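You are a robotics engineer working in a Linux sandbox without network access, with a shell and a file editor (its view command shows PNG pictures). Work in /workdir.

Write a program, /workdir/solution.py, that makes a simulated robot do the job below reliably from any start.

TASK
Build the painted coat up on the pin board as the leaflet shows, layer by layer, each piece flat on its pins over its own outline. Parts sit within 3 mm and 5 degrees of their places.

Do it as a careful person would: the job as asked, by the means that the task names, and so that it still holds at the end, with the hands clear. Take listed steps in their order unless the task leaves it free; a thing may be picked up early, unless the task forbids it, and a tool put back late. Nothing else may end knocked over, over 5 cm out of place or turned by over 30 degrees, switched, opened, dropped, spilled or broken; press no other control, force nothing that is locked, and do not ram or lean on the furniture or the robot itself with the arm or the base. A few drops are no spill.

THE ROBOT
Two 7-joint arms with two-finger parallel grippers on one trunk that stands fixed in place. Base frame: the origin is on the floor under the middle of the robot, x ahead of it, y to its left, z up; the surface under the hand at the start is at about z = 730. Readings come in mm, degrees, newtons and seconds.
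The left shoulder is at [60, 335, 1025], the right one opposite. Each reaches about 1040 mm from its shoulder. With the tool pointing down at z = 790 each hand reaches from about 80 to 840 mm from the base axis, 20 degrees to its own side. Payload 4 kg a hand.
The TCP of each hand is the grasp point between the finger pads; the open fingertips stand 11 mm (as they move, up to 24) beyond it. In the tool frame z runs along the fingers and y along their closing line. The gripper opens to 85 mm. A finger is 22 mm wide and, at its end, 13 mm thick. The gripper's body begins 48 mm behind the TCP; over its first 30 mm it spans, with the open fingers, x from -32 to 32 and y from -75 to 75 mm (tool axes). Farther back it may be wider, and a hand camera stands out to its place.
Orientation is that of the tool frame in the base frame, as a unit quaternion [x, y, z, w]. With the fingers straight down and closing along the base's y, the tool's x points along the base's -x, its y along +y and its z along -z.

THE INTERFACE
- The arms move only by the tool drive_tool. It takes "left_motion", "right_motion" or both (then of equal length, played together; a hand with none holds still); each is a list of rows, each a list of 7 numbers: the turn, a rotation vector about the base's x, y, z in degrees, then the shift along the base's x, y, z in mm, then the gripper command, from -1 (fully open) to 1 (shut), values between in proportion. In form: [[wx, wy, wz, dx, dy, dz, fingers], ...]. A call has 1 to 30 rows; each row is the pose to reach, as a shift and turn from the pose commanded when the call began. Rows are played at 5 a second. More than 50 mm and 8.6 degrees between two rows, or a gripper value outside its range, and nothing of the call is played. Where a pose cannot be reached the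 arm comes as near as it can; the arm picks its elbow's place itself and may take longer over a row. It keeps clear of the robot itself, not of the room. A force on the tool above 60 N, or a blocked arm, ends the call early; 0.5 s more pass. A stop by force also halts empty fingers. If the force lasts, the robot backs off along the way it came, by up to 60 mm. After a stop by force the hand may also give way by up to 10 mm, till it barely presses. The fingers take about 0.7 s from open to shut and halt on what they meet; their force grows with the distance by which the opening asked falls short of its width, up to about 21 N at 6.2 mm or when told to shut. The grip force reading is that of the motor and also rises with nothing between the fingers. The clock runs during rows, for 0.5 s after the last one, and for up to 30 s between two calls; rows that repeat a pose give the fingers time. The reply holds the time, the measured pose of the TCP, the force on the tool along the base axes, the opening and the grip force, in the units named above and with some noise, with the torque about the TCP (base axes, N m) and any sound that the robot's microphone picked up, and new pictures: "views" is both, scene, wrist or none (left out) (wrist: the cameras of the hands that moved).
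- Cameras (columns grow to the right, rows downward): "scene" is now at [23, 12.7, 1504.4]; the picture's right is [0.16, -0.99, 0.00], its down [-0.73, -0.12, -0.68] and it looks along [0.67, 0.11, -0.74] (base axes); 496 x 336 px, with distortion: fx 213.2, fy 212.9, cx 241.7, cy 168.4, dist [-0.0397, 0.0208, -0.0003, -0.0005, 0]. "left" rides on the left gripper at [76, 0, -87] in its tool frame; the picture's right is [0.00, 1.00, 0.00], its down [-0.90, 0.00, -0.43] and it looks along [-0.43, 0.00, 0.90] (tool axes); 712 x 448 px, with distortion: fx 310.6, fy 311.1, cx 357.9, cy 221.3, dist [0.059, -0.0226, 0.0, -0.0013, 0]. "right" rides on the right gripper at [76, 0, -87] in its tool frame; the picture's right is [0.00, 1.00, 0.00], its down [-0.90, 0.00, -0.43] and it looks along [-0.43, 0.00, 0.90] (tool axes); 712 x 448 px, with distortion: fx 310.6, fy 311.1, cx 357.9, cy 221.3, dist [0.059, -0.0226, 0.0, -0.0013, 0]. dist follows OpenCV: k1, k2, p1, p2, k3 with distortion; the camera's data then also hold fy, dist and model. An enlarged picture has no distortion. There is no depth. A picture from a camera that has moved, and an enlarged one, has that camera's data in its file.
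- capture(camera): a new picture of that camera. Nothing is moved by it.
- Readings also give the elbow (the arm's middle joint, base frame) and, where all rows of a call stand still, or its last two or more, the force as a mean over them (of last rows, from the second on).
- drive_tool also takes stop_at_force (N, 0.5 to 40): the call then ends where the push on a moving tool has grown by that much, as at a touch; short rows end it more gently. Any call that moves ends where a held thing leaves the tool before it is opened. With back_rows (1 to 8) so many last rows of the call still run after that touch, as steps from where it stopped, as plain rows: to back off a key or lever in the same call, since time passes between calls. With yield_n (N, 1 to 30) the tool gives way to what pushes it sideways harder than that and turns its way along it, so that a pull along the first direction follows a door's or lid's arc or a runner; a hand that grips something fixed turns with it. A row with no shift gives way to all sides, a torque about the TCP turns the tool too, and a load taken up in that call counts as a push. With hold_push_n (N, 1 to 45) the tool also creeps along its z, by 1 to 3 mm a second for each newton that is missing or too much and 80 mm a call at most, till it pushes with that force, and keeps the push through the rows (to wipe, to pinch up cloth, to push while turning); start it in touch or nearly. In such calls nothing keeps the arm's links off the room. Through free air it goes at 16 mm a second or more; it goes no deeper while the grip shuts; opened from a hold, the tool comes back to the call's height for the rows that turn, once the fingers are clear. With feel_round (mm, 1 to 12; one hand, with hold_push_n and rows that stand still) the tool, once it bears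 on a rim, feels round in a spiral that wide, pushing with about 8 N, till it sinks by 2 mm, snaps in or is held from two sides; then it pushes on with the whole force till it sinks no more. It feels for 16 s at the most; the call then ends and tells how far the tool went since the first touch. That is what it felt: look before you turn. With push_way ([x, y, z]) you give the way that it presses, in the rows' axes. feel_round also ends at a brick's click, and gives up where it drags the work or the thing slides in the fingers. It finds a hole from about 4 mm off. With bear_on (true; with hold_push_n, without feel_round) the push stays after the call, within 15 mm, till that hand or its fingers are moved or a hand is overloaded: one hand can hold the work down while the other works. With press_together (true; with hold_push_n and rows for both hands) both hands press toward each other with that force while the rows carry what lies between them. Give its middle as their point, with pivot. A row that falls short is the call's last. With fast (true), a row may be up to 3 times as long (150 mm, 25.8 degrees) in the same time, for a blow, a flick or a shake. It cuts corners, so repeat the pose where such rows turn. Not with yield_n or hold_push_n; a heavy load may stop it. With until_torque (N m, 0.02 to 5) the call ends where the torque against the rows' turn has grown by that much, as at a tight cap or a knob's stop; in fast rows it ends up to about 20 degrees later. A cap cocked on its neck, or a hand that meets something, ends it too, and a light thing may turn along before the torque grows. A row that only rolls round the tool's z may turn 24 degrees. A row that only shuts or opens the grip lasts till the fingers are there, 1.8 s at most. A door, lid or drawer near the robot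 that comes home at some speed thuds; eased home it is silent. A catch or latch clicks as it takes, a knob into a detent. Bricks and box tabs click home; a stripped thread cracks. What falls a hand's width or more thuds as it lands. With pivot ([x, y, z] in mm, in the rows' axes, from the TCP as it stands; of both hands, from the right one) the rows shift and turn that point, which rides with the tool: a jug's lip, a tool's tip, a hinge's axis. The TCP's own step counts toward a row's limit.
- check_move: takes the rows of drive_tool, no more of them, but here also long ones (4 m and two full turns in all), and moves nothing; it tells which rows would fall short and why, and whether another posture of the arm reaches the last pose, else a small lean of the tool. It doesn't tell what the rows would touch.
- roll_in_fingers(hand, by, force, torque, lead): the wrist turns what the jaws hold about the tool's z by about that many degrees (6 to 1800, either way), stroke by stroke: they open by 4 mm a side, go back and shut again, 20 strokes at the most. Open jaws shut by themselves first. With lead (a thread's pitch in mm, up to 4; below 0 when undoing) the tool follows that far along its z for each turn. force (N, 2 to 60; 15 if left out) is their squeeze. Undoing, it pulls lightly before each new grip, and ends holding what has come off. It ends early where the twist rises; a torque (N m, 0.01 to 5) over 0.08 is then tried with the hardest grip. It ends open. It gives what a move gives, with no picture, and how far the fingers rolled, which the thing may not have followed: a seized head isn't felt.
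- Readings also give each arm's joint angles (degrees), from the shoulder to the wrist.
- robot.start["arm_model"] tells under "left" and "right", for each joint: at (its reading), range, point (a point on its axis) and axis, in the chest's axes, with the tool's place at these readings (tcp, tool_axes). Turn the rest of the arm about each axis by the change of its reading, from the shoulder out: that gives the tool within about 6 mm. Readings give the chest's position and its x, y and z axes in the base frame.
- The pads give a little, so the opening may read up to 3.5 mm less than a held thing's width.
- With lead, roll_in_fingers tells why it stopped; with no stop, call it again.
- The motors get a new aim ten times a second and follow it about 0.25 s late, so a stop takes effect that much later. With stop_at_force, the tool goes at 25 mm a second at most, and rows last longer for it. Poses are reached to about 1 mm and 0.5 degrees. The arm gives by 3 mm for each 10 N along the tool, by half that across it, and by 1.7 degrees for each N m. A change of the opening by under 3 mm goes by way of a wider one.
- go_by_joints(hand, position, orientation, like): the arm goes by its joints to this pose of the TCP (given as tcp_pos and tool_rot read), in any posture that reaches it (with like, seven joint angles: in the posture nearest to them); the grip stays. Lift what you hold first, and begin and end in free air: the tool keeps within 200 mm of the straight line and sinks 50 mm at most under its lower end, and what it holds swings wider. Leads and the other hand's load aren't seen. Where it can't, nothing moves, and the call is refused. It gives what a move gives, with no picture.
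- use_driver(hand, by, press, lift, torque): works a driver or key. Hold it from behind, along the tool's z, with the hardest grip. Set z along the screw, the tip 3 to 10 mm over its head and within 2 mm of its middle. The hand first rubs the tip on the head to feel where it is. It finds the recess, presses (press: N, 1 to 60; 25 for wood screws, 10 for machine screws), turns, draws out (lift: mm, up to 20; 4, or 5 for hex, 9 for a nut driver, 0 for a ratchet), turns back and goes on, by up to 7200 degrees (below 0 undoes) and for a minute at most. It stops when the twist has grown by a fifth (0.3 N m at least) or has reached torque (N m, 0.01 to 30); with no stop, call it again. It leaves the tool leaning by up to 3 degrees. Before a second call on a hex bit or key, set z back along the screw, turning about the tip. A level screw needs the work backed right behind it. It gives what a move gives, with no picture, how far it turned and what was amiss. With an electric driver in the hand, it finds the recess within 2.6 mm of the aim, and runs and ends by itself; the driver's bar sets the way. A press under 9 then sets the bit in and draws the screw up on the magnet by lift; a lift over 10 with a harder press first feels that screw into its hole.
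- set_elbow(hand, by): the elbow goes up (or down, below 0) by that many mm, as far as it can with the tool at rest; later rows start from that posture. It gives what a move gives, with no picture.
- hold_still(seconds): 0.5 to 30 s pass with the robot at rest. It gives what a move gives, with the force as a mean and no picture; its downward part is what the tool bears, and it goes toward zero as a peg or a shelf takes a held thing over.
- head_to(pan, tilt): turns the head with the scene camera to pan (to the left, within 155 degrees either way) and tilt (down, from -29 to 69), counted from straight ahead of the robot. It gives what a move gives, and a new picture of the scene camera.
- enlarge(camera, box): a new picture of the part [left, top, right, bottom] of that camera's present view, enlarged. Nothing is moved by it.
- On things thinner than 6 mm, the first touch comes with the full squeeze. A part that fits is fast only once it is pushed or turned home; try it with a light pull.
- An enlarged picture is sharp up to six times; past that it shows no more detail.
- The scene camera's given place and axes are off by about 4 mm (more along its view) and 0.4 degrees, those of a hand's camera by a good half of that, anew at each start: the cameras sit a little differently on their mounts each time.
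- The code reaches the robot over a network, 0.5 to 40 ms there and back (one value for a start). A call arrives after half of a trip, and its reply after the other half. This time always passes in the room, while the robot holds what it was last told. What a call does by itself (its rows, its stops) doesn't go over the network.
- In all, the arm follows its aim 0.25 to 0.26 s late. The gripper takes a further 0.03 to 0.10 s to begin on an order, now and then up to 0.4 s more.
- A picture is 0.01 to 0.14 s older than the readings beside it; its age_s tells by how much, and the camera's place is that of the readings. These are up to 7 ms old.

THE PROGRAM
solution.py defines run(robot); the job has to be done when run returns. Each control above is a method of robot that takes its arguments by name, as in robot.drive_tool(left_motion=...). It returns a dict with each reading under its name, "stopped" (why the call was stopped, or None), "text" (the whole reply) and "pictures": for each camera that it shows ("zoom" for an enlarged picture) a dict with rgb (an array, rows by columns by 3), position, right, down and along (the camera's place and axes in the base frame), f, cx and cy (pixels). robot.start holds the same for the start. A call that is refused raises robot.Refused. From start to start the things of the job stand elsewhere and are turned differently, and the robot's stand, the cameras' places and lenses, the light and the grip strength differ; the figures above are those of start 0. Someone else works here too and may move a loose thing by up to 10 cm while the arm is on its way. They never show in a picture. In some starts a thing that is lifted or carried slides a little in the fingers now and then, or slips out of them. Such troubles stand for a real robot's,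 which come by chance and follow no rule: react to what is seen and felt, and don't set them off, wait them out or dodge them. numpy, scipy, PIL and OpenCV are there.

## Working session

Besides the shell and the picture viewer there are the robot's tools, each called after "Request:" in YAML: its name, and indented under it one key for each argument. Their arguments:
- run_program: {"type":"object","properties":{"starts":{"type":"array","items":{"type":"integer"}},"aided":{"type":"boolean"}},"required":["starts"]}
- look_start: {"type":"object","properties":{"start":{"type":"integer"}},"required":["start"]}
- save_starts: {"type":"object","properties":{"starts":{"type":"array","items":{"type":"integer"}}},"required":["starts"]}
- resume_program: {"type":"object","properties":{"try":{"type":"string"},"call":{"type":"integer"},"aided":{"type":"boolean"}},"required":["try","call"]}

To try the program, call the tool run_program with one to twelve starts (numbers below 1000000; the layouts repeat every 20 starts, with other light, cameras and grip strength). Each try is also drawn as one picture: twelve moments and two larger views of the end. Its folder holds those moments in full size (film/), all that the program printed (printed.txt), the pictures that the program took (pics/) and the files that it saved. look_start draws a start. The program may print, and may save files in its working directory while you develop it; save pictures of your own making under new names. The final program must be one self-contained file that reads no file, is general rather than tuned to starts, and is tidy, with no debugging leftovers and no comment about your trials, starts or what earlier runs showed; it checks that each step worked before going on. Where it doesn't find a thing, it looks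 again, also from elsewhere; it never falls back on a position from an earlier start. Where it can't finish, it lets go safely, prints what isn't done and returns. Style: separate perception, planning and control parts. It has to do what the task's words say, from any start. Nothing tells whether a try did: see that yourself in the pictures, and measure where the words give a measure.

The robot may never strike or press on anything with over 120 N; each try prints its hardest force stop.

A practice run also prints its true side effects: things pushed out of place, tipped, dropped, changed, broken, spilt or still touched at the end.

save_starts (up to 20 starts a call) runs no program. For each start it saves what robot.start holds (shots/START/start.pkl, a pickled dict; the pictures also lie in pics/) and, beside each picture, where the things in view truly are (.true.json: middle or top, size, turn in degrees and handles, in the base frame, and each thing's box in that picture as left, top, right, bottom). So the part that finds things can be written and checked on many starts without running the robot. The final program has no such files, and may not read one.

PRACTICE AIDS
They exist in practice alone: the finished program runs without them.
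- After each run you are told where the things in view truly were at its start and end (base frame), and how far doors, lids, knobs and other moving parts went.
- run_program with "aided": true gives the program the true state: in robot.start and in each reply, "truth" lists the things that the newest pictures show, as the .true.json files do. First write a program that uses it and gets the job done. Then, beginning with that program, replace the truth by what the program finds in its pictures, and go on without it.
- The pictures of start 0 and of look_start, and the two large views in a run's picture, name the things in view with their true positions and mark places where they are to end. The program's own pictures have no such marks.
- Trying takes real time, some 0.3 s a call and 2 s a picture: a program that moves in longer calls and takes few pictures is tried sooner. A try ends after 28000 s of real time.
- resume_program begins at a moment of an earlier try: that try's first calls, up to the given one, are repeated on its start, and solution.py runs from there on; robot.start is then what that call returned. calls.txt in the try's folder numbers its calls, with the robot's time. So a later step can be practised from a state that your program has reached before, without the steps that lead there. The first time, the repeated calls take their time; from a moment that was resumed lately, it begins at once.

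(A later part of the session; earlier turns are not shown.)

```bash
cd /workdir && wc -l src/*.py && cat dev/mk.sh && cat src/1_head.py
```

```text
   389 src/1_head.py
   505 src/2_see.py
   480 src/3_plan.py
   806 src/4_do.py
  2180 total
#!/bin/bash
cd /workdir
if [ "$1" = final ]; then cat src/[0-9]_*.py | grep -v '#DEV$' > solution.py; else cat src/[0-9]_*.py dev/tail.py | sed "s/@DROP@/${1:-0}/" > solution.py; fi
python -c "import ast;ast.parse(open('solution.py').read())" && wc -l solution.py
"""Builds the painted coat on the pin board, layer by layer.

Sections: the kit, geometry, perception, planning, control. Lengths are in mm
and angles in degrees; a pose is a 4 x 4 matrix.
"""
from collections import defaultdict, namedtuple
from contextlib import suppress
from functools import cached_property, lru_cache, partial
from itertools import cycle
from operator import attrgetter

import cv2
import numpy as np
from numpy.linalg import inv, norm
from scipy.linalg import block_diag
from scipy.ndimage import gaussian_filter, label
from scipy.spatial.transform import Rotation

# ----------------------------------------------------------------------------
# The kit, as the leaflet and the print on the board show it.
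# Board frame: origin in the middle of the top face, y toward the collar.
# ----------------------------------------------------------------------------

TABLE_HEIGHT = 730.0
MAT_SIZE = (700.0, 340.0, 8.0)
BOARD_SIZE = (155.8, 209.9, 12.0)
BOARD_MIDDLE = (0.25, 0.1)
BOARD_HEIGHT = TABLE_HEIGHT + MAT_SIZE[2] + BOARD_SIZE[2]
LEAFLET_SIZE, LEAFLET_LEAN = (420.0, 297.0), 27.0
THICKNESS, HOLE_RADIUS, PIN_RADIUS = 9.0, 2.35, 2.0
PIN_TIP = 2.0  # how far a pin stands out of the last piece on it

# The workplace in the frame of the mat: the table top, and the shelf and walls beside it.
TABLE = np.array([(-440, -205), (905, -205), (905, 490), (-440, 490)])
WALLS = np.array([(-1500, 170), (-425, 170), (-425, 470), (885, 470), (885, -1000),
                  (1500, -1000), (1500, 1000), (-1500, 1000)])

# x, y and height of each pin.
PINS = np.array([
    (1.29, 90.82, 29), (14.21, 90.83, 29), (-53.28, 57.07, 11), (47.96, 55.91, 11),
    (-53.33, -19.41, 11), (54.71, -16.09, 11), (-13.93, 45.81, 29), (17.01, 44.14, 29),
    (-13.95, 25.0, 38), (13.64, 24.99, 38), (-18.46, 8.69, 38), (-5.5, 8.67, 38),
    (-26.27, -80.24, 29), (19.81, -75.73, 29)])

# Name, layer, paint, pins and outline of each piece, in the order of building.
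KIT = [
    ("left sleeve", 1, "green", (2, 4), [
        (-31.87, 88.64), (-44.30, 85.23), (-56.70, 75.11), (-64.05, 60.46), (-63.49, 38.05),
        (-58.01, 19.96), (-66.35, -1.37), (-66.96, -28.37), (-54.57, -41.93), (-37.77, -45.34),
        (-21.79, -40.82), (-23.79, 20.85), (-19.39, 43.79), (-18.32, 84.09)]),
    ("right sleeve", 1, "green", (3, 5), [
        (34.50, 84.09), (20.84, 80.66), (23.33, 37.54), (20.76, -38.54), (36.59, -41.99),
        (53.55, -40.84), (67.08, -27.35), (66.62, 2.70), (57.06, 28.89), (59.24, 43.52),
        (54.84, 64.80), (45.76, 78.43)]),
    ("underlayer", 2, "green", (0, 1, 6, 7, 8, 9, 10, 11, 12, 13), [
        (-4.79, 97.67), (-6.33, 88.77), (-25.60, 87.44), (-25.88, 71.46), (-20.94, 43.73),
        (-23.28, 22.10), (-29.30, -12.74), (-34.67, -88.24), (-33.44, -90.13), (29.98, -90.23),
        (31.30, -88.11), (26.64, -13.25), (20.89, 20.11), (22.72, 43.99), (27.20, 65.62),
        (28.37, 82.91), (20.65, 86.38), (19.95, 97.59)]),
    ("bodice", 3, "red", (6, 7), [
        (-16.14, 63.12), (-27.60, 57.97), (-47.11, 36.82), (-32.44, 18.23), (-24.40, 33.41),
        (23.30, 33.43), (24.94, 36.49), (32.90, 21.12), (44.69, 31.18), (33.47, 51.24),
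        (24.39, 60.36), (15.69, 57.67), (6.42, 50.26), (-6.09, 61.51)]),
    ("collar", 3, "violet", (0, 1), [
        (-6.02, 98.64), (-6.09, 84.10), (7.48, 76.17), (22.14, 85.21), (21.01, 98.65)]),
    ("chestnut skirt panel", 3, "red", (8, 10, 11, 12), [
        (-22.51, 31.39), (-23.64, 20.14), (-29.94, 8.42), (-37.21, -12.01), (-42.48, -33.67),
        (-45.69, -63.85), (-48.29, -98.29), (-16.10, -97.69), (-11.92, -72.00), (-3.61, -28.65),
        (0.30, 5.62), (-0.32, 31.33)]),
    ("brown skirt panel", 3, "red", (9, 13), [
        (1.49, 31.22), (3.55, -23.01), (6.54, -97.04), (40.87, -98.09), (38.16, -58.60),
        (31.84, -7.23), (26.36, 8.11), (21.13, 19.18), (21.56, 31.24)]),
    ("belt", 4, "cream", (8, 9), [
        (-23.54, 31.76), (-23.51, 18.20), (0.00, 17.66), (23.21, 18.21), (22.64, 32.35),
        (-0.93, 30.68)]),
    ("belt ties", 4, "cream", (10, 11), [
        (-24.04, 15.56), (-26.18, -68.47), (-17.67, -65.57), (-14.99, 1.86), (-7.93, 1.85),
        (-7.55, -47.68), (0.46, -43.69), (0.69, 15.45)]),
]

# Colours as (log R/G, log B/G, log G), counted from the colour of the mat.
COLOURS = {
    "green": [(-0.08, -0.40, -0.20), (-0.12, -0.21, -0.20), (-0.09, -0.10, -0.10)],
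    "red": [(0.53, -0.25, -0.50), (0.35, -0.15, -0.62), (0.24, -0.08, -0.30)],
    "violet": [(0.20, 0.21, -0.40), (0.19, 0.08, -0.95)],
    "cream": [(0.09, -0.29, 0.25), (0.04, -0.21, 0.40), (-0.03, -0.14, 0.50)],
    "wood": [(0.16, -0.31, 0.20), (0.18, -0.34, -0.10)], "shaded wood": [(0.20, -0.35, -0.70)],
    "mat": [(0.0, 0.0, 0.0)], "table": [(0.04, -0.08, 0.20)],
    "shadow": [(0.02, -0.04, -0.70)], "white": [(0.01, -0.03, 0.47)],
}
COLOUR_SPREAD = np.float32([0.05, 0.06, 0.25])

# Weights on log R, G, B that are higher on a surface than on what lies around it.
CONTRASTS = {
    "green": [(-2.0, 3.0, -1.0)], "red": [(2.0, -3.0, 1.0)], "violet": [(0.5, -2.5, 2.0)],
    "cream": [(-0.7, 2.1, -0.7), (-3.0, 5.0, -2.0)], "white": [(0.0, 0.0, 1.0)],
    "mat": [(-3.0, 0.0, 3.0)], "light": [(0.15, 0.15, 0.15)],
}

# Weights on log R, G, B that tell bare wood from cream paint, and what they give for each.
HUE, WOOD_HUE, CREAM_HUE = (1.0, -1.43, 0.43), 0.03, -0.025


# ----------------------------------------------------------------------------
# Geometry
# ----------------------------------------------------------------------------

CIRCLE = np.array([(np.cos(k * np.pi / 6), np.sin(k * np.pi / 6)) for k in range(12)])


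def shift(x=0.0, y=0.0, z=0.0):
    pose = np.eye(4)
    pose[:3, 3] = x, y, z
    return pose


def turn(x=0.0, y=0.0, z=0.0):
    """The pose that turns by this rotation vector."""
    pose = np.eye(4)
    pose[:3, :3] = cv2.Rodrigues(np.radians([x, y, z]))[0]
    return pose


def frame(x_axis, y_axis, z_axis, origin):
    pose = shift(*origin)
    pose[:3, :3] = Rotation.from_matrix(np.array([x_axis, y_axis, z_axis]).T).as_matrix()
    return pose


def at(pose, origin):
    """The same orientation at another place."""
    return shift(*(np.asarray(origin) - pose[:3, 3])) @ pose


def apply(pose, points):
    return np.asarray(points) @ pose[:3, :3].T + pose[:3, 3]


def rotation_vector(pose):
    return Rotation.from_matrix(pose[:3, :3]).as_rotvec(degrees=True)


def difference(pose, start):
    """Shift and turn, about the parent's axes, that lead from start to pose."""
    return np.r_[pose[:3, 3] - start[:3, 3], rotation_vector(pose @ inv(start))]


def nudged(pose, step):
    return at(turn(*step[3:]) @ pose, pose[:3, 3] + step[:3])


def gap(pose, other):
    """How far two poses are apart, a degree counting as about a millimetre."""
    step = difference(pose, other)
    return norm(step[:3]) + 50.0 * np.radians(norm(step[3:]))


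def unit(vectors):
    return vectors / norm(vectors, axis=-1, keepdims=True)


def wrap(angle):
    return (angle + 180.0) % 360.0 - 180.0


def heading(pose):
    return np.degrees(np.arctan2(pose[1, 0] - pose[0, 1], pose[0, 0] + pose[1, 1]))


def tilt(pose):
    return np.degrees(np.arccos(np.clip(pose[2, 2], -1.0, 1.0)))


def levelled(pose):
    return at(turn(z=heading(pose)), pose[:3, 3])


def raised(points, z=0.0):
    """Points of a plane as points in space."""
    points = np.asarray(points, float)
    return np.concatenate([points, np.full(points.shape[:-1] + (1,), z)], axis=-1)


def rectangle(width, height):
    return np.array([(-1, -1), (1, -1), (1, 1), (-1, 1)]) * [width / 2, height / 2]


def grid(*axes):
    return np.stack(np.meshgrid(*axes, indexing="ij"), axis=-1).reshape(-1, len(axes))


def sides(polygon):
    """Start, direction, outward normal and length of each side."""
    for start, end in zip(polygon, np.roll(polygon, -1, axis=0)):
        length = norm(end - start)
        along = (end - start) / length
        yield start, along, np.array([along[1], -along[0]]), length


def rim(polygon, spacing, trim=0.0):
    """Points along a polygon's sides, with their outward normals."""
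    points, normals = [], []
    for start, along, normal, length in sides(polygon):
        if length > 2.5 * trim:
            steps = np.linspace(trim, length - trim, max(2, int(length / spacing) + 1))
            points.append(start + steps[:, None] * along)
            normals.append(np.tile(normal, (len(steps), 1)))
    return np.concatenate(points), np.concatenate(normals)


def depth_inside(polygon, points):
    """How far each point lies inside a polygon (below 0: outside)."""
    contour = np.asarray(polygon, np.float32)
    return np.array([cv2.pointPolygonTest(contour, (float(p[0]), float(p[1])), True)
                     for p in points])


def fill(image, polygon, value):
    cv2.fillPoly(image, [np.round(np.clip(polygon, -1e4, 1e4) * 16).astype(np.int32)],
                 value, shift=4)


def box(xs, ys, zs):
    return grid(*[np.array(ends, float) for ends in (xs, ys, zs)])


def fingertip(opening):
    """How far the fingertips stand beyond the TCP."""
    return np.sqrt(57.15 ** 2 - (opening / 2 - 5.5) ** 2) - 32.9


def hand_blocks(opening):
    """The hand as boxes in the tool frame: fingers, their links, then the rest."""
    tip, half = fingertip(opening), opening / 2
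    paired = [((-11, 11), (half, half + 13.5), (tip - 37, tip)),
              ((-15, 15), (half, half + 32), (tip - 56, tip - 37)),
              ((-20, 20), (half, 75), (-85, -33))]
    blocks = [box(xs, side * np.array(ys), zs) for xs, ys, zs in paired for side in (1, -1)]
    return blocks + [box((-20, 20), (-half - 1, half + 1), (-80, -46)),
                     box((-62, 100), (-25, 25), (-125, -78)),
                     box((-50, 50), (-50, 50), (-300, -85))]


class Edges:
    """Edge points of a flat face; the contrast falls along their normals.

    An outline is a list of such edges. Where a wall under the face looks like
    the face, its foot is the edge on the side toward the camera.
    """

    def __init__(self, contrast, rims, wall=0.0):
        self.contrast, self.wall = contrast, wall
        self.points, self.normals = (raised(np.concatenate(part)) for part in zip(*rims))

    def seen_from(self, eye):
        """The points, their normals and the directions of the edge."""
        facing = ((eye - self.points) * self.normals).sum(axis=1) > 0
        points = self.points - np.outer(facing, (0.0, 0.0, self.wall))
        return points, self.normals, np.cross((0.0, 0.0, 1.0), self.normals)


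class Holes(Edges):
    """The rims of the holes through a slab, on the side that is seen."""

    def __init__(self, holes):
        super().__init__("light", [(hole + HOLE_RADIUS * CIRCLE, -CIRCLE) for hole in holes])

    def seen_from(self, eye):
        facing = unit(eye)[2]
        points, normals, along = (part[:None if abs(facing) > 0.3 else 1]
                                  for part in super().seen_from(eye))
        return points - (0.0, 0.0, THICKNESS * (facing < 0)), normals, along


class Silhouette:
    """The edges at which a slab ends against whatever lies behind it."""

    contrast = "body"

    def __init__(self, polygon):
        hull = cv2.convexHull(np.float32(polygon))[:, 0]
        points, normals = rim(polygon, 1.5, trim=1.0)
        points, normals = (raised(part[depth_inside(hull, points) < 2.0]) for part in (points, normals))
        up = np.tile((0.0, 0.0, 1.0), (len(points), 1))
        walls = raised([normal for _, _, normal, _ in sides(hull)])
        parts = [(points, normals, up), (points - THICKNESS * up, normals, -up)]
        parts += [(raised(hull, -depth), walls, np.roll(walls, 1, axis=0))
                  for depth in np.arange(1.5, THICKNESS, 1.5)]
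        self.points, *self.faces = map(np.concatenate, zip(*parts))

    def seen_from(self, eye):
        """The points between a seen face and a hidden one, with their normals and directions."""
        one, other = ((face * (eye - self.points)).sum(axis=1) for face in self.faces)
        normals = abs(other[:, None]) * self.faces[0] + abs(one[:, None]) * self.faces[1]
        edge = one * other < 0
        return self.points[edge], unit(normals[edge]), unit(np.cross(*self.faces)[edge])


class Face:
    """A side of a piece that can lie uppermost; its frame lies in the middle of it.

    body is the pose of the painted side in that frame.
    """

    def __init__(self, piece, polygon, body, thickness=THICKNESS):
        self.piece, self.polygon, self.body, self.thickness = piece, polygon, body, thickness
        self.radius = norm(polygon, axis=1).max()
        self.corners = apply(body, np.r_[raised(piece.polygon), raised(piece.polygon, -THICKNESS)])
        cells = grid(*[np.arange(-self.radius, self.radius, 3.0)] * 2)
        self.inside = cells[depth_inside(polygon, cells) > 1.0]
        self.underside = raised(np.r_[self.inside, rim(polygon, 3.0)[0]], -thickness)


class Piece(Face):
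    """A piece of the coat, as its painted face."""

    def __init__(self, name, layer, paint, pins, outline):
        moments = cv2.moments(np.array(outline, np.float32))
        middle = np.array([moments["m10"], moments["m01"]]) / moments["m00"]
        super().__init__(self, np.array(outline) - middle, np.eye(4))
        self.name, self.paint, self.place = name, paint, shift(*middle, layer * THICKNESS)
        self.holes = PINS[list(pins), :2] - middle
        self.entries = PINS[list(pins), 2] - (layer - 1) * THICKNESS  # pin tips over its place
        self.edge = rim(self.polygon, np.clip(self.radius / 35, 0.8, 2.0), trim=1.0)
        self.outline = [Edges(paint, [self.edge]), Holes(self.holes)]
        self.silhouette = [Silhouette(self.polygon), Holes(self.holes)]
        back = Face(self, self.polygon[::-1] * (-1, 1), shift(z=-THICKNESS) @ turn(y=180.0))
        self.faces = [self, back, *map(self.stand, footings(self.polygon))]

    def stand(self, down):
        """The top of the box around the piece as it stands on the side with this normal."""
        body = inv(frame((down[1], -down[0], 0.0), (0.0, 0.0, 1.0), (*-down, 0.0), np.zeros(3)))
        corners = apply(body, self.corners)
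        high, size = corners.max(axis=0), np.ptp(corners, axis=0)
        return Face(self, rectangle(*size[:2]), shift(*size * (0.5, 0.5, 0.0) - high) @ body, size[2])


def footings(polygon):
    """The normals of the sides on which a piece may stand."""
    found, hull = [], cv2.approxPolyDP(cv2.convexHull(np.float32(polygon)), 0.8, True)[:, 0]
    for start, along, normal, length in sides(hull):
        stable = 3.0 < -start @ along < length - 3.0 and np.ptp(polygon @ normal) < 50.0
        if stable and all(normal @ other < 0.95 for other in found):
            found.append(normal)
    return found


def distance(face, pose, other):
    """How far a piece's corners are apart in two poses."""
    return norm(apply(pose, face.corners) - apply(other, face.corners), axis=1).max()


PIECES = [Piece(*entry) for entry in KIT]
BOARD = rectangle(*BOARD_SIZE[:2]) + BOARD_MIDDLE
MAT = rectangle(*MAT_SIZE[:2])
LEAFLET = rectangle(*LEAFLET_SIZE) + (0.0, LEAFLET_SIZE[1] / 2)
PRINTS = [piece.polygon + piece.place[:2, 3] for piece in PIECES]


def board_outline():
    """The edges of the board's white: its rim and the rim of the printed coat."""
    rims = [rim(BOARD, 3.0, trim=3.0)]
    for polygon in PRINTS:
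        points, normals = rim(polygon, 2.0, trim=1.0)
        bare = np.max([depth_inside(p, points + 2 * normals) for p in PRINTS], axis=0) < -1.5
        rims.append((points[bare], -normals[bare]))
    return [Edges("white", rims)]


def seated_outline(piece):
    """The edges of a piece in its place that don't border on its own colour."""
    points, normals = piece.edge
    beyond = points + 2.5 * normals + piece.place[:2, 3]
    plain = np.ones(len(points), bool)
    for other, polygon in zip(PIECES[:PIECES.index(piece)], PRINTS):
        if other.paint == piece.paint:
            plain &= depth_inside(polygon, beyond) < -1.0
    return [Edges(piece.paint, [(points[plain], normals[plain])])]


def covers(upper, piece):
    """Whether one piece lies over another in the finished coat."""
    points = apply(inv(upper.place) @ piece.place, piece.underside)
    return upper.place[2, 3] > piece.place[2, 3] and depth_inside(upper.polygon, points).max() > 0


BOARD_OUTLINE = board_outline()
MAT_OUTLINE = [Edges("mat", [rim(MAT, 6.0, trim=6.0)], wall=MAT_SIZE[2])]
```

```bash
cd /workdir && sed -n 1,480p src/2_see.py
```

```text
# ----------------------------------------------------------------------------
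# Perception
# ----------------------------------------------------------------------------

Fit = namedtuple("Fit", "pose quality seen")
Match = namedtuple("Match", "score pose")
Marks = namedtuple("Marks", "spots traits")
quality, score = attrgetter("quality"), attrgetter("score")

INDEPENDENT_POINTS = 80  # neighbouring edge points err together
SURE, CLEAR = 0.6, 0.75  # qualities of a fit: enough to act on, and beyond doubt
FAR = 1e6
MARK_CELL = 0.45  # the scale at which brushwork is compared

# How far the shift and the turn of a thing may be from what is expected.
FLAT = (10.0, 10.0, 0.01, 0.01, 0.01, 5.0)
LOOSE = (8.0, 8.0, 5.0, 12.0, 12.0, 15.0)
STEADY = (10.0, 10.0, 0.08, 0.1, 0.1, 5.0)
SLIDING = (8.0, 2.0, 5.0, 0.1, 12.0, 3.0)  # in the axes of the hand that holds it
PINNED = (0.15, 0.15, 4.0, 1.0, 1.0, 0.3)
UNPINNED = (2.0, 2.0, 6.0, 5.0, 5.0, 3.0)
UNMOVED = (0.5, 0.5, 0.08, 0.03, 0.03, 0.2)
RECOGNISED = (0.4, 0.4, 1.0, 1.0, 1.0, 0.3)

# Rotation vectors of the slopes at which a fallen piece is looked for.
SLOPES = [(0.0, 0.0), *(20.0 * CIRCLE[::3]), *(30.0 * CIRCLE[np.arange(12) % 3 > 0]),
          *(45.0 * CIRCLE[::3])]


def camera_pose(picture):
    return frame(picture["right"], picture["down"], picture["along"], picture["position"])


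class View:
    """A picture, the pose of its camera and, for each pixel, the height up to which it's hidden."""

    def __init__(self, picture, pose, tint=(0.0, 0.0, 0.0)):
        self.pose = pose
        self.logs = np.log(picture["rgb"].astype(np.float32) + 4.0) - np.float32(tint)
        self.focal = np.array([picture["f"], picture.get("fy", picture["f"])])
        self.centre = np.array([picture["cx"], picture["cy"]])
        self.distortion = picture.get("dist")
        self.hidden = np.full(self.logs.shape[:2], -FAR, np.float32)
        self.contrasts = {}

    def pixels(self, points):
        """Where points of the base frame lie in the picture."""
        local = apply(inv(self.pose), points)
        plane = np.clip(local[..., :2] / np.maximum(local[..., 2:], 1.0), -2.0, 2.0)
        if self.distortion is not None:
            k1, k2, p1, p2 = self.distortion[:4]
            x, y = plane[..., 0], plane[..., 1]
            r2 = np.minimum(x * x + y * y, 2.2)
            plane = plane * (1 + k1 * r2 + k2 * r2 * r2)[..., None] + np.stack(
                [2 * p1 * x * y + p2 * (r2 + 2 * x * x), p1 * (r2 + 2 * y * y) + 2 * p2 * x * y],
                axis=-1)
        return plane * self.focal + self.centre

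    def sample(self, image, points):
        """Values of an image at a table of points; NaN where they aren't seen."""
        pixels = self.pixels(points).astype(np.float32)
        values = cv2.remap(image, pixels, None, cv2.INTER_LINEAR, borderMode=cv2.BORDER_REPLICATE)
        heights = cv2.remap(self.hidden, pixels, None, cv2.INTER_NEAREST, borderValue=FAR)
        values[heights > points[..., 2]] = np.nan
        return values

    def contrast(self, name):
        """The pictures in which a kind of surface stands out."""
        if name not in self.contrasts:
            self.contrasts[name] = [cv2.GaussianBlur(self.logs @ np.float32(weights), (0, 0), 0.7)
                                    for weights in CONTRASTS[name]]
        return self.contrasts[name]

    def single_out(self, piece, known):
        """Adds the contrast in which all sides of a piece stand out among known ones."""
        shares = colour_shares(cv2.GaussianBlur(self.logs, (0, 0), 1.2))
        wood, paint = shares["wood"] + shares["shaded wood"], 0.7 * shares[piece.paint]
        for face, pose in known.items():
            top = self.cover(face, pose, 0.0)
            self.hidden[top] = np.maximum(self.hidden[top], pose[2, 3] - 5.0)
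            paint[top] *= face.piece.paint != piece.paint
            wood[top] *= face.piece.paint != "cream"
        self.contrasts["body"] = [wood + paint]

    def hide(self, corners):
        """Marks what a convex body covers."""
        fill(self.hidden, cv2.convexHull(self.pixels(corners).astype(np.float32))[:, 0], FAR)

    def hide_hand(self, tool, opening):
        for block in hand_blocks(opening)[:-3]:
            self.hide(apply(tool, block))

    def cover(self, face, pose, depth=1.0):
        """The pixels that show a piece, down to a share of its thickness."""
        top, bottom = np.split(self.pixels(apply(pose, face.corners)), 2)
        mask = np.zeros(self.hidden.shape, np.uint8)
        for share in np.linspace(0.0, depth, 12):
            fill(mask, top + share * (bottom - top), 1)
        return cv2.dilate(mask, np.ones((5, 5), np.uint8)) > 0

    def hide_piece(self, face, pose):
        self.hidden[self.cover(face, pose)] = FAR


def colour_shares(logs):
    """For each kind of surface, how surely each pixel shows it."""
    red, green, blue = np.moveaxis(logs, -1, 0)
    colour = np.stack([red - green, blue - green, green], axis=-1)
    misfits = {kind: np.array([(((colour - np.float32(c)) / COLOUR_SPREAD) ** 2).sum(-1) for c in own])
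               for kind, own in COLOURS.items()}
    least = np.concatenate(list(misfits.values())).min(axis=0)
    weights = {kind: np.exp(-0.5 * (misfit - least)).sum(axis=0) for kind, misfit in misfits.items()}
    total = sum(weights.values())
    return {kind: np.nan_to_num(weight / total) for kind, weight in weights.items()}


class Chart:
    """What some views show of a plane, redrawn to scale."""

    def __init__(self, views, plane, size, cell):
        self.plane, self.cell = plane, cell
        self.corner = -np.array(size) / 2
        xs, ys = (np.arange(-length / 2, length / 2, cell) for length in size)
        points = apply(plane, raised(np.stack(np.meshgrid(xs, ys), axis=-1)))
        layers = np.array([view.sample(view.logs, points) for view in views])
        count = np.isfinite(layers).sum(axis=0).astype(np.float32)
        self.seen = count[..., 0] > 0
        self.logs = np.nansum(layers, axis=0) / np.where(count > 0, count, np.nan)

    @cached_property
    def shares(self):
        return colour_shares(self.logs)

    def marks(self, polygon=None):
        """The spots of brushwork that can be told apart, all or those within a polygon."""
        grey = np.nan_to_num(self.logs.mean(axis=-1), nan=np.nanmean(self.logs))
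        grey = cv2.GaussianBlur(grey, (0, 0), 0.5) - cv2.GaussianBlur(grey, (0, 0), 6.5)
        finder = cv2.SIFT_create(contrastThreshold=0.02, edgeThreshold=40)
        keys, traits = finder.detectAndCompute(np.uint8(128 + 127 * np.tanh(grey / 0.2)),
                                               np.uint8(self.seen))
        spots = self.corner + self.cell * np.array([key.pt for key in keys]).reshape(-1, 2)
        if polygon is None or not keys:
            return Marks(raised(spots), traits)
        inside = depth_inside(polygon, spots) > 1.5
        return Marks(raised(spots[inside]), traits[inside])

    def stamp(self, polygons, angle, radius):
        """Polygons, turned by an angle, on a square of the chart's scale."""
        half = int(np.ceil(radius / self.cell))
        fine = np.zeros((3 * (2 * half + 1),) * 2, np.float32)
        for polygon in polygons:
            turned = polygon @ turn(z=angle)[:2, :2].T
            fill(fine, 3 * (turned / self.cell + half) + 1, 1.0)
        return cv2.resize(fine, None, fx=1 / 3, fy=1 / 3, interpolation=cv2.INTER_AREA)

    def search(self, image, patterns, window, apart, count):
        """The best poses within a window for a kernel that is given at several angles."""
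        left, top, width, height = window
        part = image[top:top + height, left:left + width]
        scores = np.array([cv2.filter2D(part, -1, kernel, borderType=cv2.BORDER_CONSTANT)
                           for kernel in patterns.values()])
        best, matches = scores.max(axis=0), []
        for _ in range(count):
            row, column = np.unravel_index(best.argmax(), best.shape)
            spot = shift(*(self.corner + self.cell * np.array([left + column, top + row])))
            angle = list(patterns)[scores[:, row, column].argmax()]
            matches.append(Match(float(best[row, column]), self.plane @ spot @ turn(z=angle)))
            cv2.circle(best, (int(column), int(row)), int(apart / self.cell), -1e6, -1)
        return matches

    def find(self, polygon, kind, ring=6.0):
        """Patches of one kind of surface that have this shape; a score of 1 is perfect."""
        radius, area = norm(polygon, axis=1).max(), cv2.contourArea(np.float32(polygon))
        disc = cv2.getStructuringElement(cv2.MORPH_ELLIPSE, (2 * int(ring / self.cell) + 1,) * 2)
        patterns = {}
        for angle in np.arange(0.0, 360.0, 5 if radius > 40 else 10):
            inside = self.stamp([polygon], angle, radius + ring)
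            patterns[angle] = (2 * inside - cv2.dilate(inside, disc)) / inside.sum()
        share, matches = self.shares[kind], []
        patches = cv2.dilate(np.uint8(cv2.blur(share, (3, 3)) > 0.5), disc)
        for *window, _ in cv2.connectedComponentsWithStats(patches)[2][1:]:
            left, top, width, height = window
            size = share[top:top + height, left:left + width].sum() * self.cell ** 2 / area
            if size > 0.3:
                matches += self.search(share, patterns, window, radius / 2, min(int(size) + 1, 4))
        return sorted(matches, key=score, reverse=True)


def edge_profiles(view, contrast, pose, points, normals, along, offsets):
    """The contrasts across each edge point, at these offsets along its normal."""
    lines = points[:, None] + offsets[None, :, None] * normals[:, None]
    return np.array([np.mean([view.sample(image, apply(pose, lines + side * along[:, None]))
                              for side in (-0.5, 0.0, 0.5)], axis=0)
                     for image in view.contrast(contrast)])


def find_edges(view, contrast, pose, edge, span):
    """Looks within span of each edge point for a step down in a contrast.

    Gives the offset of each step, its height and whether the place is in view.
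    """
    pixel = norm(pose[:3, 3] - view.pose[:3, 3]) / view.focal[0]
    step = max(span / 12, pixel / 4)
    reach, width = max(3, round(span / step)), max(2, round(max(span / 3, 2 * pixel) / step))
    offsets = step * np.arange(-reach - 2 * width, reach + 2 * width + 1)
    values = edge_profiles(view, contrast, pose, *edge, offsets)
    seen = np.isfinite(values[0]).all(axis=1)
    taps = np.arange(-2 * width, 2 * width + 1)
    kernel = -taps * np.exp(-(taps / width) ** 2)
    kernel /= kernel[kernel > 0].sum()
    windows = np.lib.stride_tricks.sliding_window_view(np.nan_to_num(values), len(taps), axis=2)
    fall = (windows @ kernel).max(axis=0)
    near = 1.0 - 0.4 * np.linspace(-1.0, 1.0, fall.shape[1]) ** 2
    peak = np.clip((np.minimum(fall, 0.3) * near + 0.2 * fall).argmax(axis=1), 1, 2 * reach - 1)
    rows = np.arange(len(fall))
    for _ in range(width):
        rise = np.argmax([fall[rows, peak + k] for k in (-1, 0, 1)], axis=0) - 1
        peak = np.clip(peak + rise, 1, 2 * reach - 1)
    before, top, after = (fall[rows, peak + k] for k in (-1, 0, 1))
    fraction = 0.5 * (before - after) / np.minimum(before - 2 * top + after, -1e-9)
    height = np.where(seen & (top >= np.maximum(before, after)), top, 0.0)
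    return (peak - reach + np.clip(fraction, -1, 1)) * step, height, seen


def edge_equations(view, edges, pose, span):
    """Linear equations that put a model's edges on those which a view shows.

    The unknowns are a step of the pose, a step of the camera in its own frame
    and a swelling of the edges.
    """
    edge = edges.seen_from(apply(inv(pose), view.pose[:3, 3]))
    offset, height, seen = find_edges(view, edges.contrast, pose, edge, span)
    model, (normals, along) = apply(pose, edge[0]), np.array(edge[1:]) @ pose[:3, :3].T
    rays = model - view.pose[:3, 3]
    planes = unit(np.cross(along, rays + offset[:, None] * normals))
    axes = view.pose[:3, :3]
    slopes = np.c_[planes, np.radians(np.cross(model - pose[:3, 3], planes)),
                   -planes @ axes, -np.radians(np.cross(rays, planes)) @ axes,
                   (planes * normals).sum(axis=1)]
    return slopes, (planes * rays).sum(axis=1), np.clip(height / 0.15 - 0.2, 0.0, 1.0), seen


def fit_outline(views, outline, pose, spans, slack, anchor=None, axes=np.eye(3), camera_slack=1e-4):
    """Fits an outline's pose to the views, searching ever nearer to it.

    slack tells how far the pose may be from the anchor, along and about the axes.
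    With camera_slack the cameras' poses are improved too, by one common step.
    """
    anchor = pose if anchor is None else anchor
    parts = block_diag(axes, axes, np.eye(7)) / np.r_[slack, np.broadcast_to(camera_slack, 6), 0.05]
    stiffness = parts @ parts.T
    camera, swelling = np.zeros(6), 0.0
    for span in spans:
        slopes, misses, trust, seen = map(np.concatenate, zip(
            *[edge_equations(view, edges, pose, span) for view in views for edges in outline]))
        state = np.r_[difference(pose, anchor), camera, swelling]
        step = np.r_[np.zeros(12), swelling]
        spread = 0.3 * span * np.sqrt(max(seen.sum() / (INDEPENDENT_POINTS * len(views)), 1.0))
        for scale in (span / 2, span / 4, span / 5, span / 6):
            weights = trust / (1 + ((misses + slopes @ step) / scale) ** 2) / spread ** 2
            step = -np.linalg.solve(
                slopes.T @ (weights[:, None] * slopes) + stiffness,
                slopes.T @ (weights * misses) + stiffness @ np.r_[state[:12], 0.0])
        pose, camera, swelling = nudged(pose, step[:6]), camera + step[6:12], step[12]
        if np.any(np.asarray(camera_slack) > 1e-4):
            for view in views:
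                view.pose = view.pose @ nudged(np.eye(4), step[6:12])
    agreement = trust * np.exp(-0.5 * ((misses + slopes @ step) / (0.3 * spans[-1])) ** 2)
    return Fit(pose, agreement.sum() / max(seen.sum(), 1), seen.mean())


def mat_tint(views, board):
    """The colour in which a camera shows the mat around the board."""
    ring = apply(board, raised(rim(BOARD * 1.2, 5.0)[0], -BOARD_SIZE[2]))[None]
    return np.nanmedian(np.concatenate([view.sample(view.logs, ring)[0] for view in views]), axis=0)


def find_board(views, around, size):
    """The white board with the printed coat, within a patch of a level plane."""
    chart = Chart(views, shift(*around), size, 4.0)
    light = np.where(chart.seen, chart.logs[..., 2], np.nanmedian(chart.logs[..., 2]))
    light = light - cv2.blur(light, (25, 25))
    light = light / np.sqrt(cv2.blur(light ** 2, (25, 25)) + 0.005)
    patterns = {}
    for angle in np.arange(0.0, 360.0, 5.0):
        white = chart.stamp([BOARD], angle, 160.0) - chart.stamp(PRINTS, angle, 160.0)
        rest = chart.stamp([BOARD * 1.2], angle, 160.0) - white
        patterns[angle] = white / white.sum() - rest / rest.sum()
    fits = [fit_outline(views, BOARD_OUTLINE, match.pose, (12, 8, 6, 5), FLAT)
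            for match in chart.search(light, patterns, (0, 0, *light.shape[::-1]), 60.0, 3)]
    return max(fits, key=lambda fit: fit.quality * fit.seen)


def find_mat(views, board):
    """The mat's pose, with y away from the robot."""
    chart = Chart(views, board @ shift(z=-BOARD_SIZE[2]), (1100.0, 700.0), 8.0)
    guess = chart.find(MAT, "mat", ring=40.0)[0].pose
    guess = guess @ turn(z=0.0 if guess[0, 1] > 0 else 180.0)
    return fit_outline(views, MAT_OUTLINE, guess, (24, 16, 10, 6, 4), FLAT).pose


def find_leaflet(view, mat):
    """The face of the leaflet behind the mat, from the middle of its foot."""
    points, normals = rim(LEAFLET, 20.0, trim=10.0)
    lean = turn(x=90.0 - LEAFLET_LEAN)
    bands = [apply(lean, raised(points + offset * normals)) for offset in (-5.0, 7.0)]
    spots = raised(grid(np.arange(-250.0, 251.0, 6.0), np.arange(140.0, 340.0, 6.0)))
    facing = mat @ shift(z=-MAT_SIZE[2])
    best = Match(-np.inf, facing)
    for angle in np.arange(-24.0, 25.0, 2.0):
        inner, outer = (view.sample(view.contrast("white")[0],
                                    apply(facing, spots[:, None] + apply(turn(z=angle), band)))
                        for band in bands)
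        steps = np.clip(np.nan_to_num(inner - outer), -0.15, 0.15).mean(axis=1)
        if steps.max() > best.score:
            best = Match(steps.max(), facing @ shift(*spots[steps.argmax()]) @ turn(z=angle))
    return best.pose @ lean


def spot_pieces(chart, pieces, least=0.45):
    """Rough poses of the pieces that a chart shows painted side up, each on its own patch."""
    offers = [(match, piece) for piece in pieces
              for match in chart.find(piece.polygon, piece.paint) if match.score > least]
    found = {}
    for match, piece in sorted(offers, key=lambda offer: -offer[0].score):
        face = apply(match.pose, piece.underside[::4])
        taken = any(np.mean(depth_inside(other.polygon, apply(inv(found[other].pose), face)) > 0)
                    > 0.3 for other in found if other.paint == piece.paint)
        if piece not in found and not taken:
            found[piece] = match
    return found


def measure_face(view, face, guess):
    """A piece's whole pose from a close view, though the guess be rough and its slope unknown."""
    near = np.clip(face.radius / 8, 4.0, 8.0)
    spins = (0, 180) if face.radius > 20.0 else (0, 120, 240)
    best = Fit(guess, 0.0, 0.0)
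    for count, slope in enumerate(SLOPES):
        for spin in spins:
            fit = fit_outline([view], face.outline, guess @ turn(*slope) @ turn(z=spin),
                              (near, near, 3.0, 2.0, 1.4, 1.0, 1.0), LOOSE)
            if fit.quality > best.quality and fit.seen > 0.4 and tilt(fit.pose) < 65.0:
                best = fit
        if best.quality > 0.8 and (count >= 4 or tilt(inv(guess) @ best.pose) < 4.0):
            break
    return best


def steadied(view, face, fit, anchor):
    """Prefers the height and slope of an anchor, since one view tells little of these."""
    firm = fit_outline([view], face.outline, fit.pose, (1.4, 1.0, 1.0), STEADY, anchor)
    note('      steadied', fit.quality, firm.quality, difference(fit.pose, firm.pose))  #DEV
    agree = firm.quality > fit.quality - 0.08 and distance(face, firm.pose, fit.pose) < 3.5
    return firm if agree else fit


def recognise(view, known, plane, size):
    """Finds a face's brushwork near a patch of a plane; the score counts the marks that agree."""
    seen, nothing = Chart([view], plane, size, MARK_CELL).marks(), Match(0, plane)
    if len(seen.spots) < 8:
        return nothing
    pairs = {best.trainIdx: best.queryIdx
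             for best, second in cv2.BFMatcher().knnMatch(known.traits, seen.traits, k=2)
             if best.distance < 0.85 * second.distance}
    if len(pairs) < 8:
        return nothing
    model, spots = known.spots[list(pairs.values())], seen.spots[list(pairs)]
    warp, agree = cv2.estimateAffine2D(model[:, :2].copy(), spots[:, :2].copy(),
                                       ransacReprojThreshold=1.5, maxIters=20000)
    if warp is None or agree.sum() < 8 or not 0.4 < np.linalg.det(warp[:, :2]) < 2.0:
        return nothing
    agree = agree.ravel() > 0
    rays = apply(inv(view.pose) @ plane, spots[agree])
    problem = model[agree], rays[:, :2] / rays[:, 2:], np.eye(3), None
    spin, way = cv2.solvePnPRefineLM(*problem, *cv2.solvePnP(*problem, flags=cv2.SOLVEPNP_SQPNP)[1:])
    return Match(agree.sum(), view.pose @ shift(*way.ravel()) @ turn(*np.degrees(spin.ravel())))


def measure_brushwork(view, face, known, guess):
    """A piece's pose where its outline is lost against its own colour."""
    match = recognise(view, known, at(np.eye(4), guess[:3, 3]), (2 * face.radius + 50.0,) * 2)
    note('      brushwork', match.score, difference(match.pose, guess))  #DEV
    if match.score < 20:
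        return Fit(guess, 0.0, 0.0)
    fit = fit_outline([view], face.outline, match.pose, (1.4, 1.0, 1.0), RECOGNISED)
    return fit._replace(quality=max(fit.quality, CLEAR))


def measure_held(view, face, guess, tool):
    """A piece's pose between the pads, which let it slide and swing but not roll."""
    normal = guess[:3, 2]
    roll = np.degrees(normal @ tool[:3, 1]) * np.cross(tool[:3, 1], normal)
    anchor = nudged(guess, np.r_[np.zeros(3), roll])
    near, far = (fit_outline([view], face.outline, guess, (*wide, 3.0, 2.0, 1.4, 1.0, 1.0),
                             SLIDING, anchor, tool[:3, :3]) for wide in ((), (9.0, 7.0, 5.0)))
    return far if far.quality > near.quality + 0.2 else near


def measure_pinned(views, piece, place):
    """The pose of a piece that is on its pins, and so can only be too high or aslant."""
    return max((fit_outline(views, seated_outline(piece), place @ shift(z=height),
                            (3.0, 2.0, 1.4, 1.0, 1.0), PINNED) for height in (0.0, 5.0)),
               key=quality)


def measure_placed(views, piece):
    """The pose in the board's frame of a piece that ought to be on its pins."""
    pinned = measure_pinned(views, piece, piece.place)
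    free = max((fit_outline(views, seated_outline(piece), piece.place @ shift(z=height),
                            (8.0, 6.0, 4.0, 3.0, 2.0, 1.4, 1.0, 1.0), UNPINNED)
                for height in (0.0, 7.0)), key=quality)
    note('      pinned', piece.name, pinned.quality, pinned.seen, difference(pinned.pose, piece.place), 'free', free.quality, difference(free.pose, piece.place))  #DEV
    return free if free.quality > pinned.quality + 0.12 else pinned


def hue(view, points):
    return np.nanmedian(view.sample(view.logs, points[None])[0] @ HUE)


def is_genuine(view, piece, fit):
    """Whether a fit can be believed; pale paint and bare wood are easily mistaken."""
    if piece.paint != "cream":
        return fit.quality > SURE
    shade = hue(view, apply(fit.pose, raised(piece.inside)))
    note('      hue', shade)  #DEV
    return fit.quality > CLEAR and shade < (WOOD_HUE + CREAM_HUE) / 2


def bare_patches(chart):
    """The middles of the patches of bare wood that face up, the largest first."""
    wood = cv2.morphologyEx(np.uint8(chart.shares["wood"] > 0.4), cv2.MORPH_OPEN, np.ones((3, 3)))
    _, _, stats, middles = cv2.connectedComponentsWithStats(wood)
    order = [k for k in np.argsort(-stats[:, 4]) if k and stats[k, 4] * chart.cell ** 2 > 50.0]
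    return [chart.plane @ shift(*(chart.corner + chart.cell * middles[k])) for k in order]


class Hull:
    """The room near a point that all of some views show in a piece's colours."""

    CELL = 2.0

    def __init__(self, views, spot, radius):
        reach = np.array([radius, radius, 45.0])
        self.corner = spot - reach
        axes = [np.arange(low, high, self.CELL) for low, high in zip(self.corner, spot + reach)]
        cells = grid(*axes).reshape(len(axes[0]), -1, 3)
        shares = np.array([view.sample(view.contrast("body")[0], cells) for view in views])
        seen = np.isfinite(shares).sum(axis=0) >= len(views) - 1
        shares = seen * np.nan_to_num(shares, nan=1.0).min(axis=0)
        self.shares = gaussian_filter(shares.reshape([len(axis) for axis in axes]), 0.7)
        core = gaussian_filter(self.shares, 1.5)
        parts = label(core > 0.6 * core.max())[0]
        self.middle = self.corner + self.CELL * np.argwhere(parts == parts.flat[core.argmax()]).mean(0)

    def place(self, points, pose):
        """Where near the middle some points, turned so, lie best inside."""
        middles = self.middle + grid(*[np.arange(-6.0, 7.0, 3.0)] * 3)
        cells = np.rint((middles[:, None] + apply(pose, points) - self.corner) / self.CELL)
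        scores = self.shares.take(np.ravel_multi_index(np.int32(cells).T, self.shares.shape, "clip"))
        return Match(scores.mean(axis=0).max(), at(pose, middles[scores.mean(axis=0).argmax()]))


def paint_evidence(view, piece, pose):
    """Above 0 if a view shows the broad side of a piece painted or bare, as this pose has it."""
    facing = unit(apply(inv(pose), view.pose[:3, 3]))[2]
    spots = apply(pose, raised(piece.inside, -THICKNESS * (facing < 0)))
    spots = spots[view.sample(view.contrast("body")[0], spots[None])[0] > 0.4]
    if len(spots) < 5:
        return 0.0
    painted = min(abs((hue(view, spots) - WOOD_HUE) / (CREAM_HUE - WOOD_HUE)), 1.0)
    return facing * abs(facing) * (painted - 0.5)


def body_guesses(hull, piece):
    """For each way up but the right one, the poses in which a piece lies best within a hull."""
    points = rim(0.9 * piece.polygon, piece.radius / 4)[0]
    points = np.r_[raised(points, 0.35 * THICKNESS), raised(points, -0.35 * THICKNESS)]
    for face in piece.faces[1:]:
```

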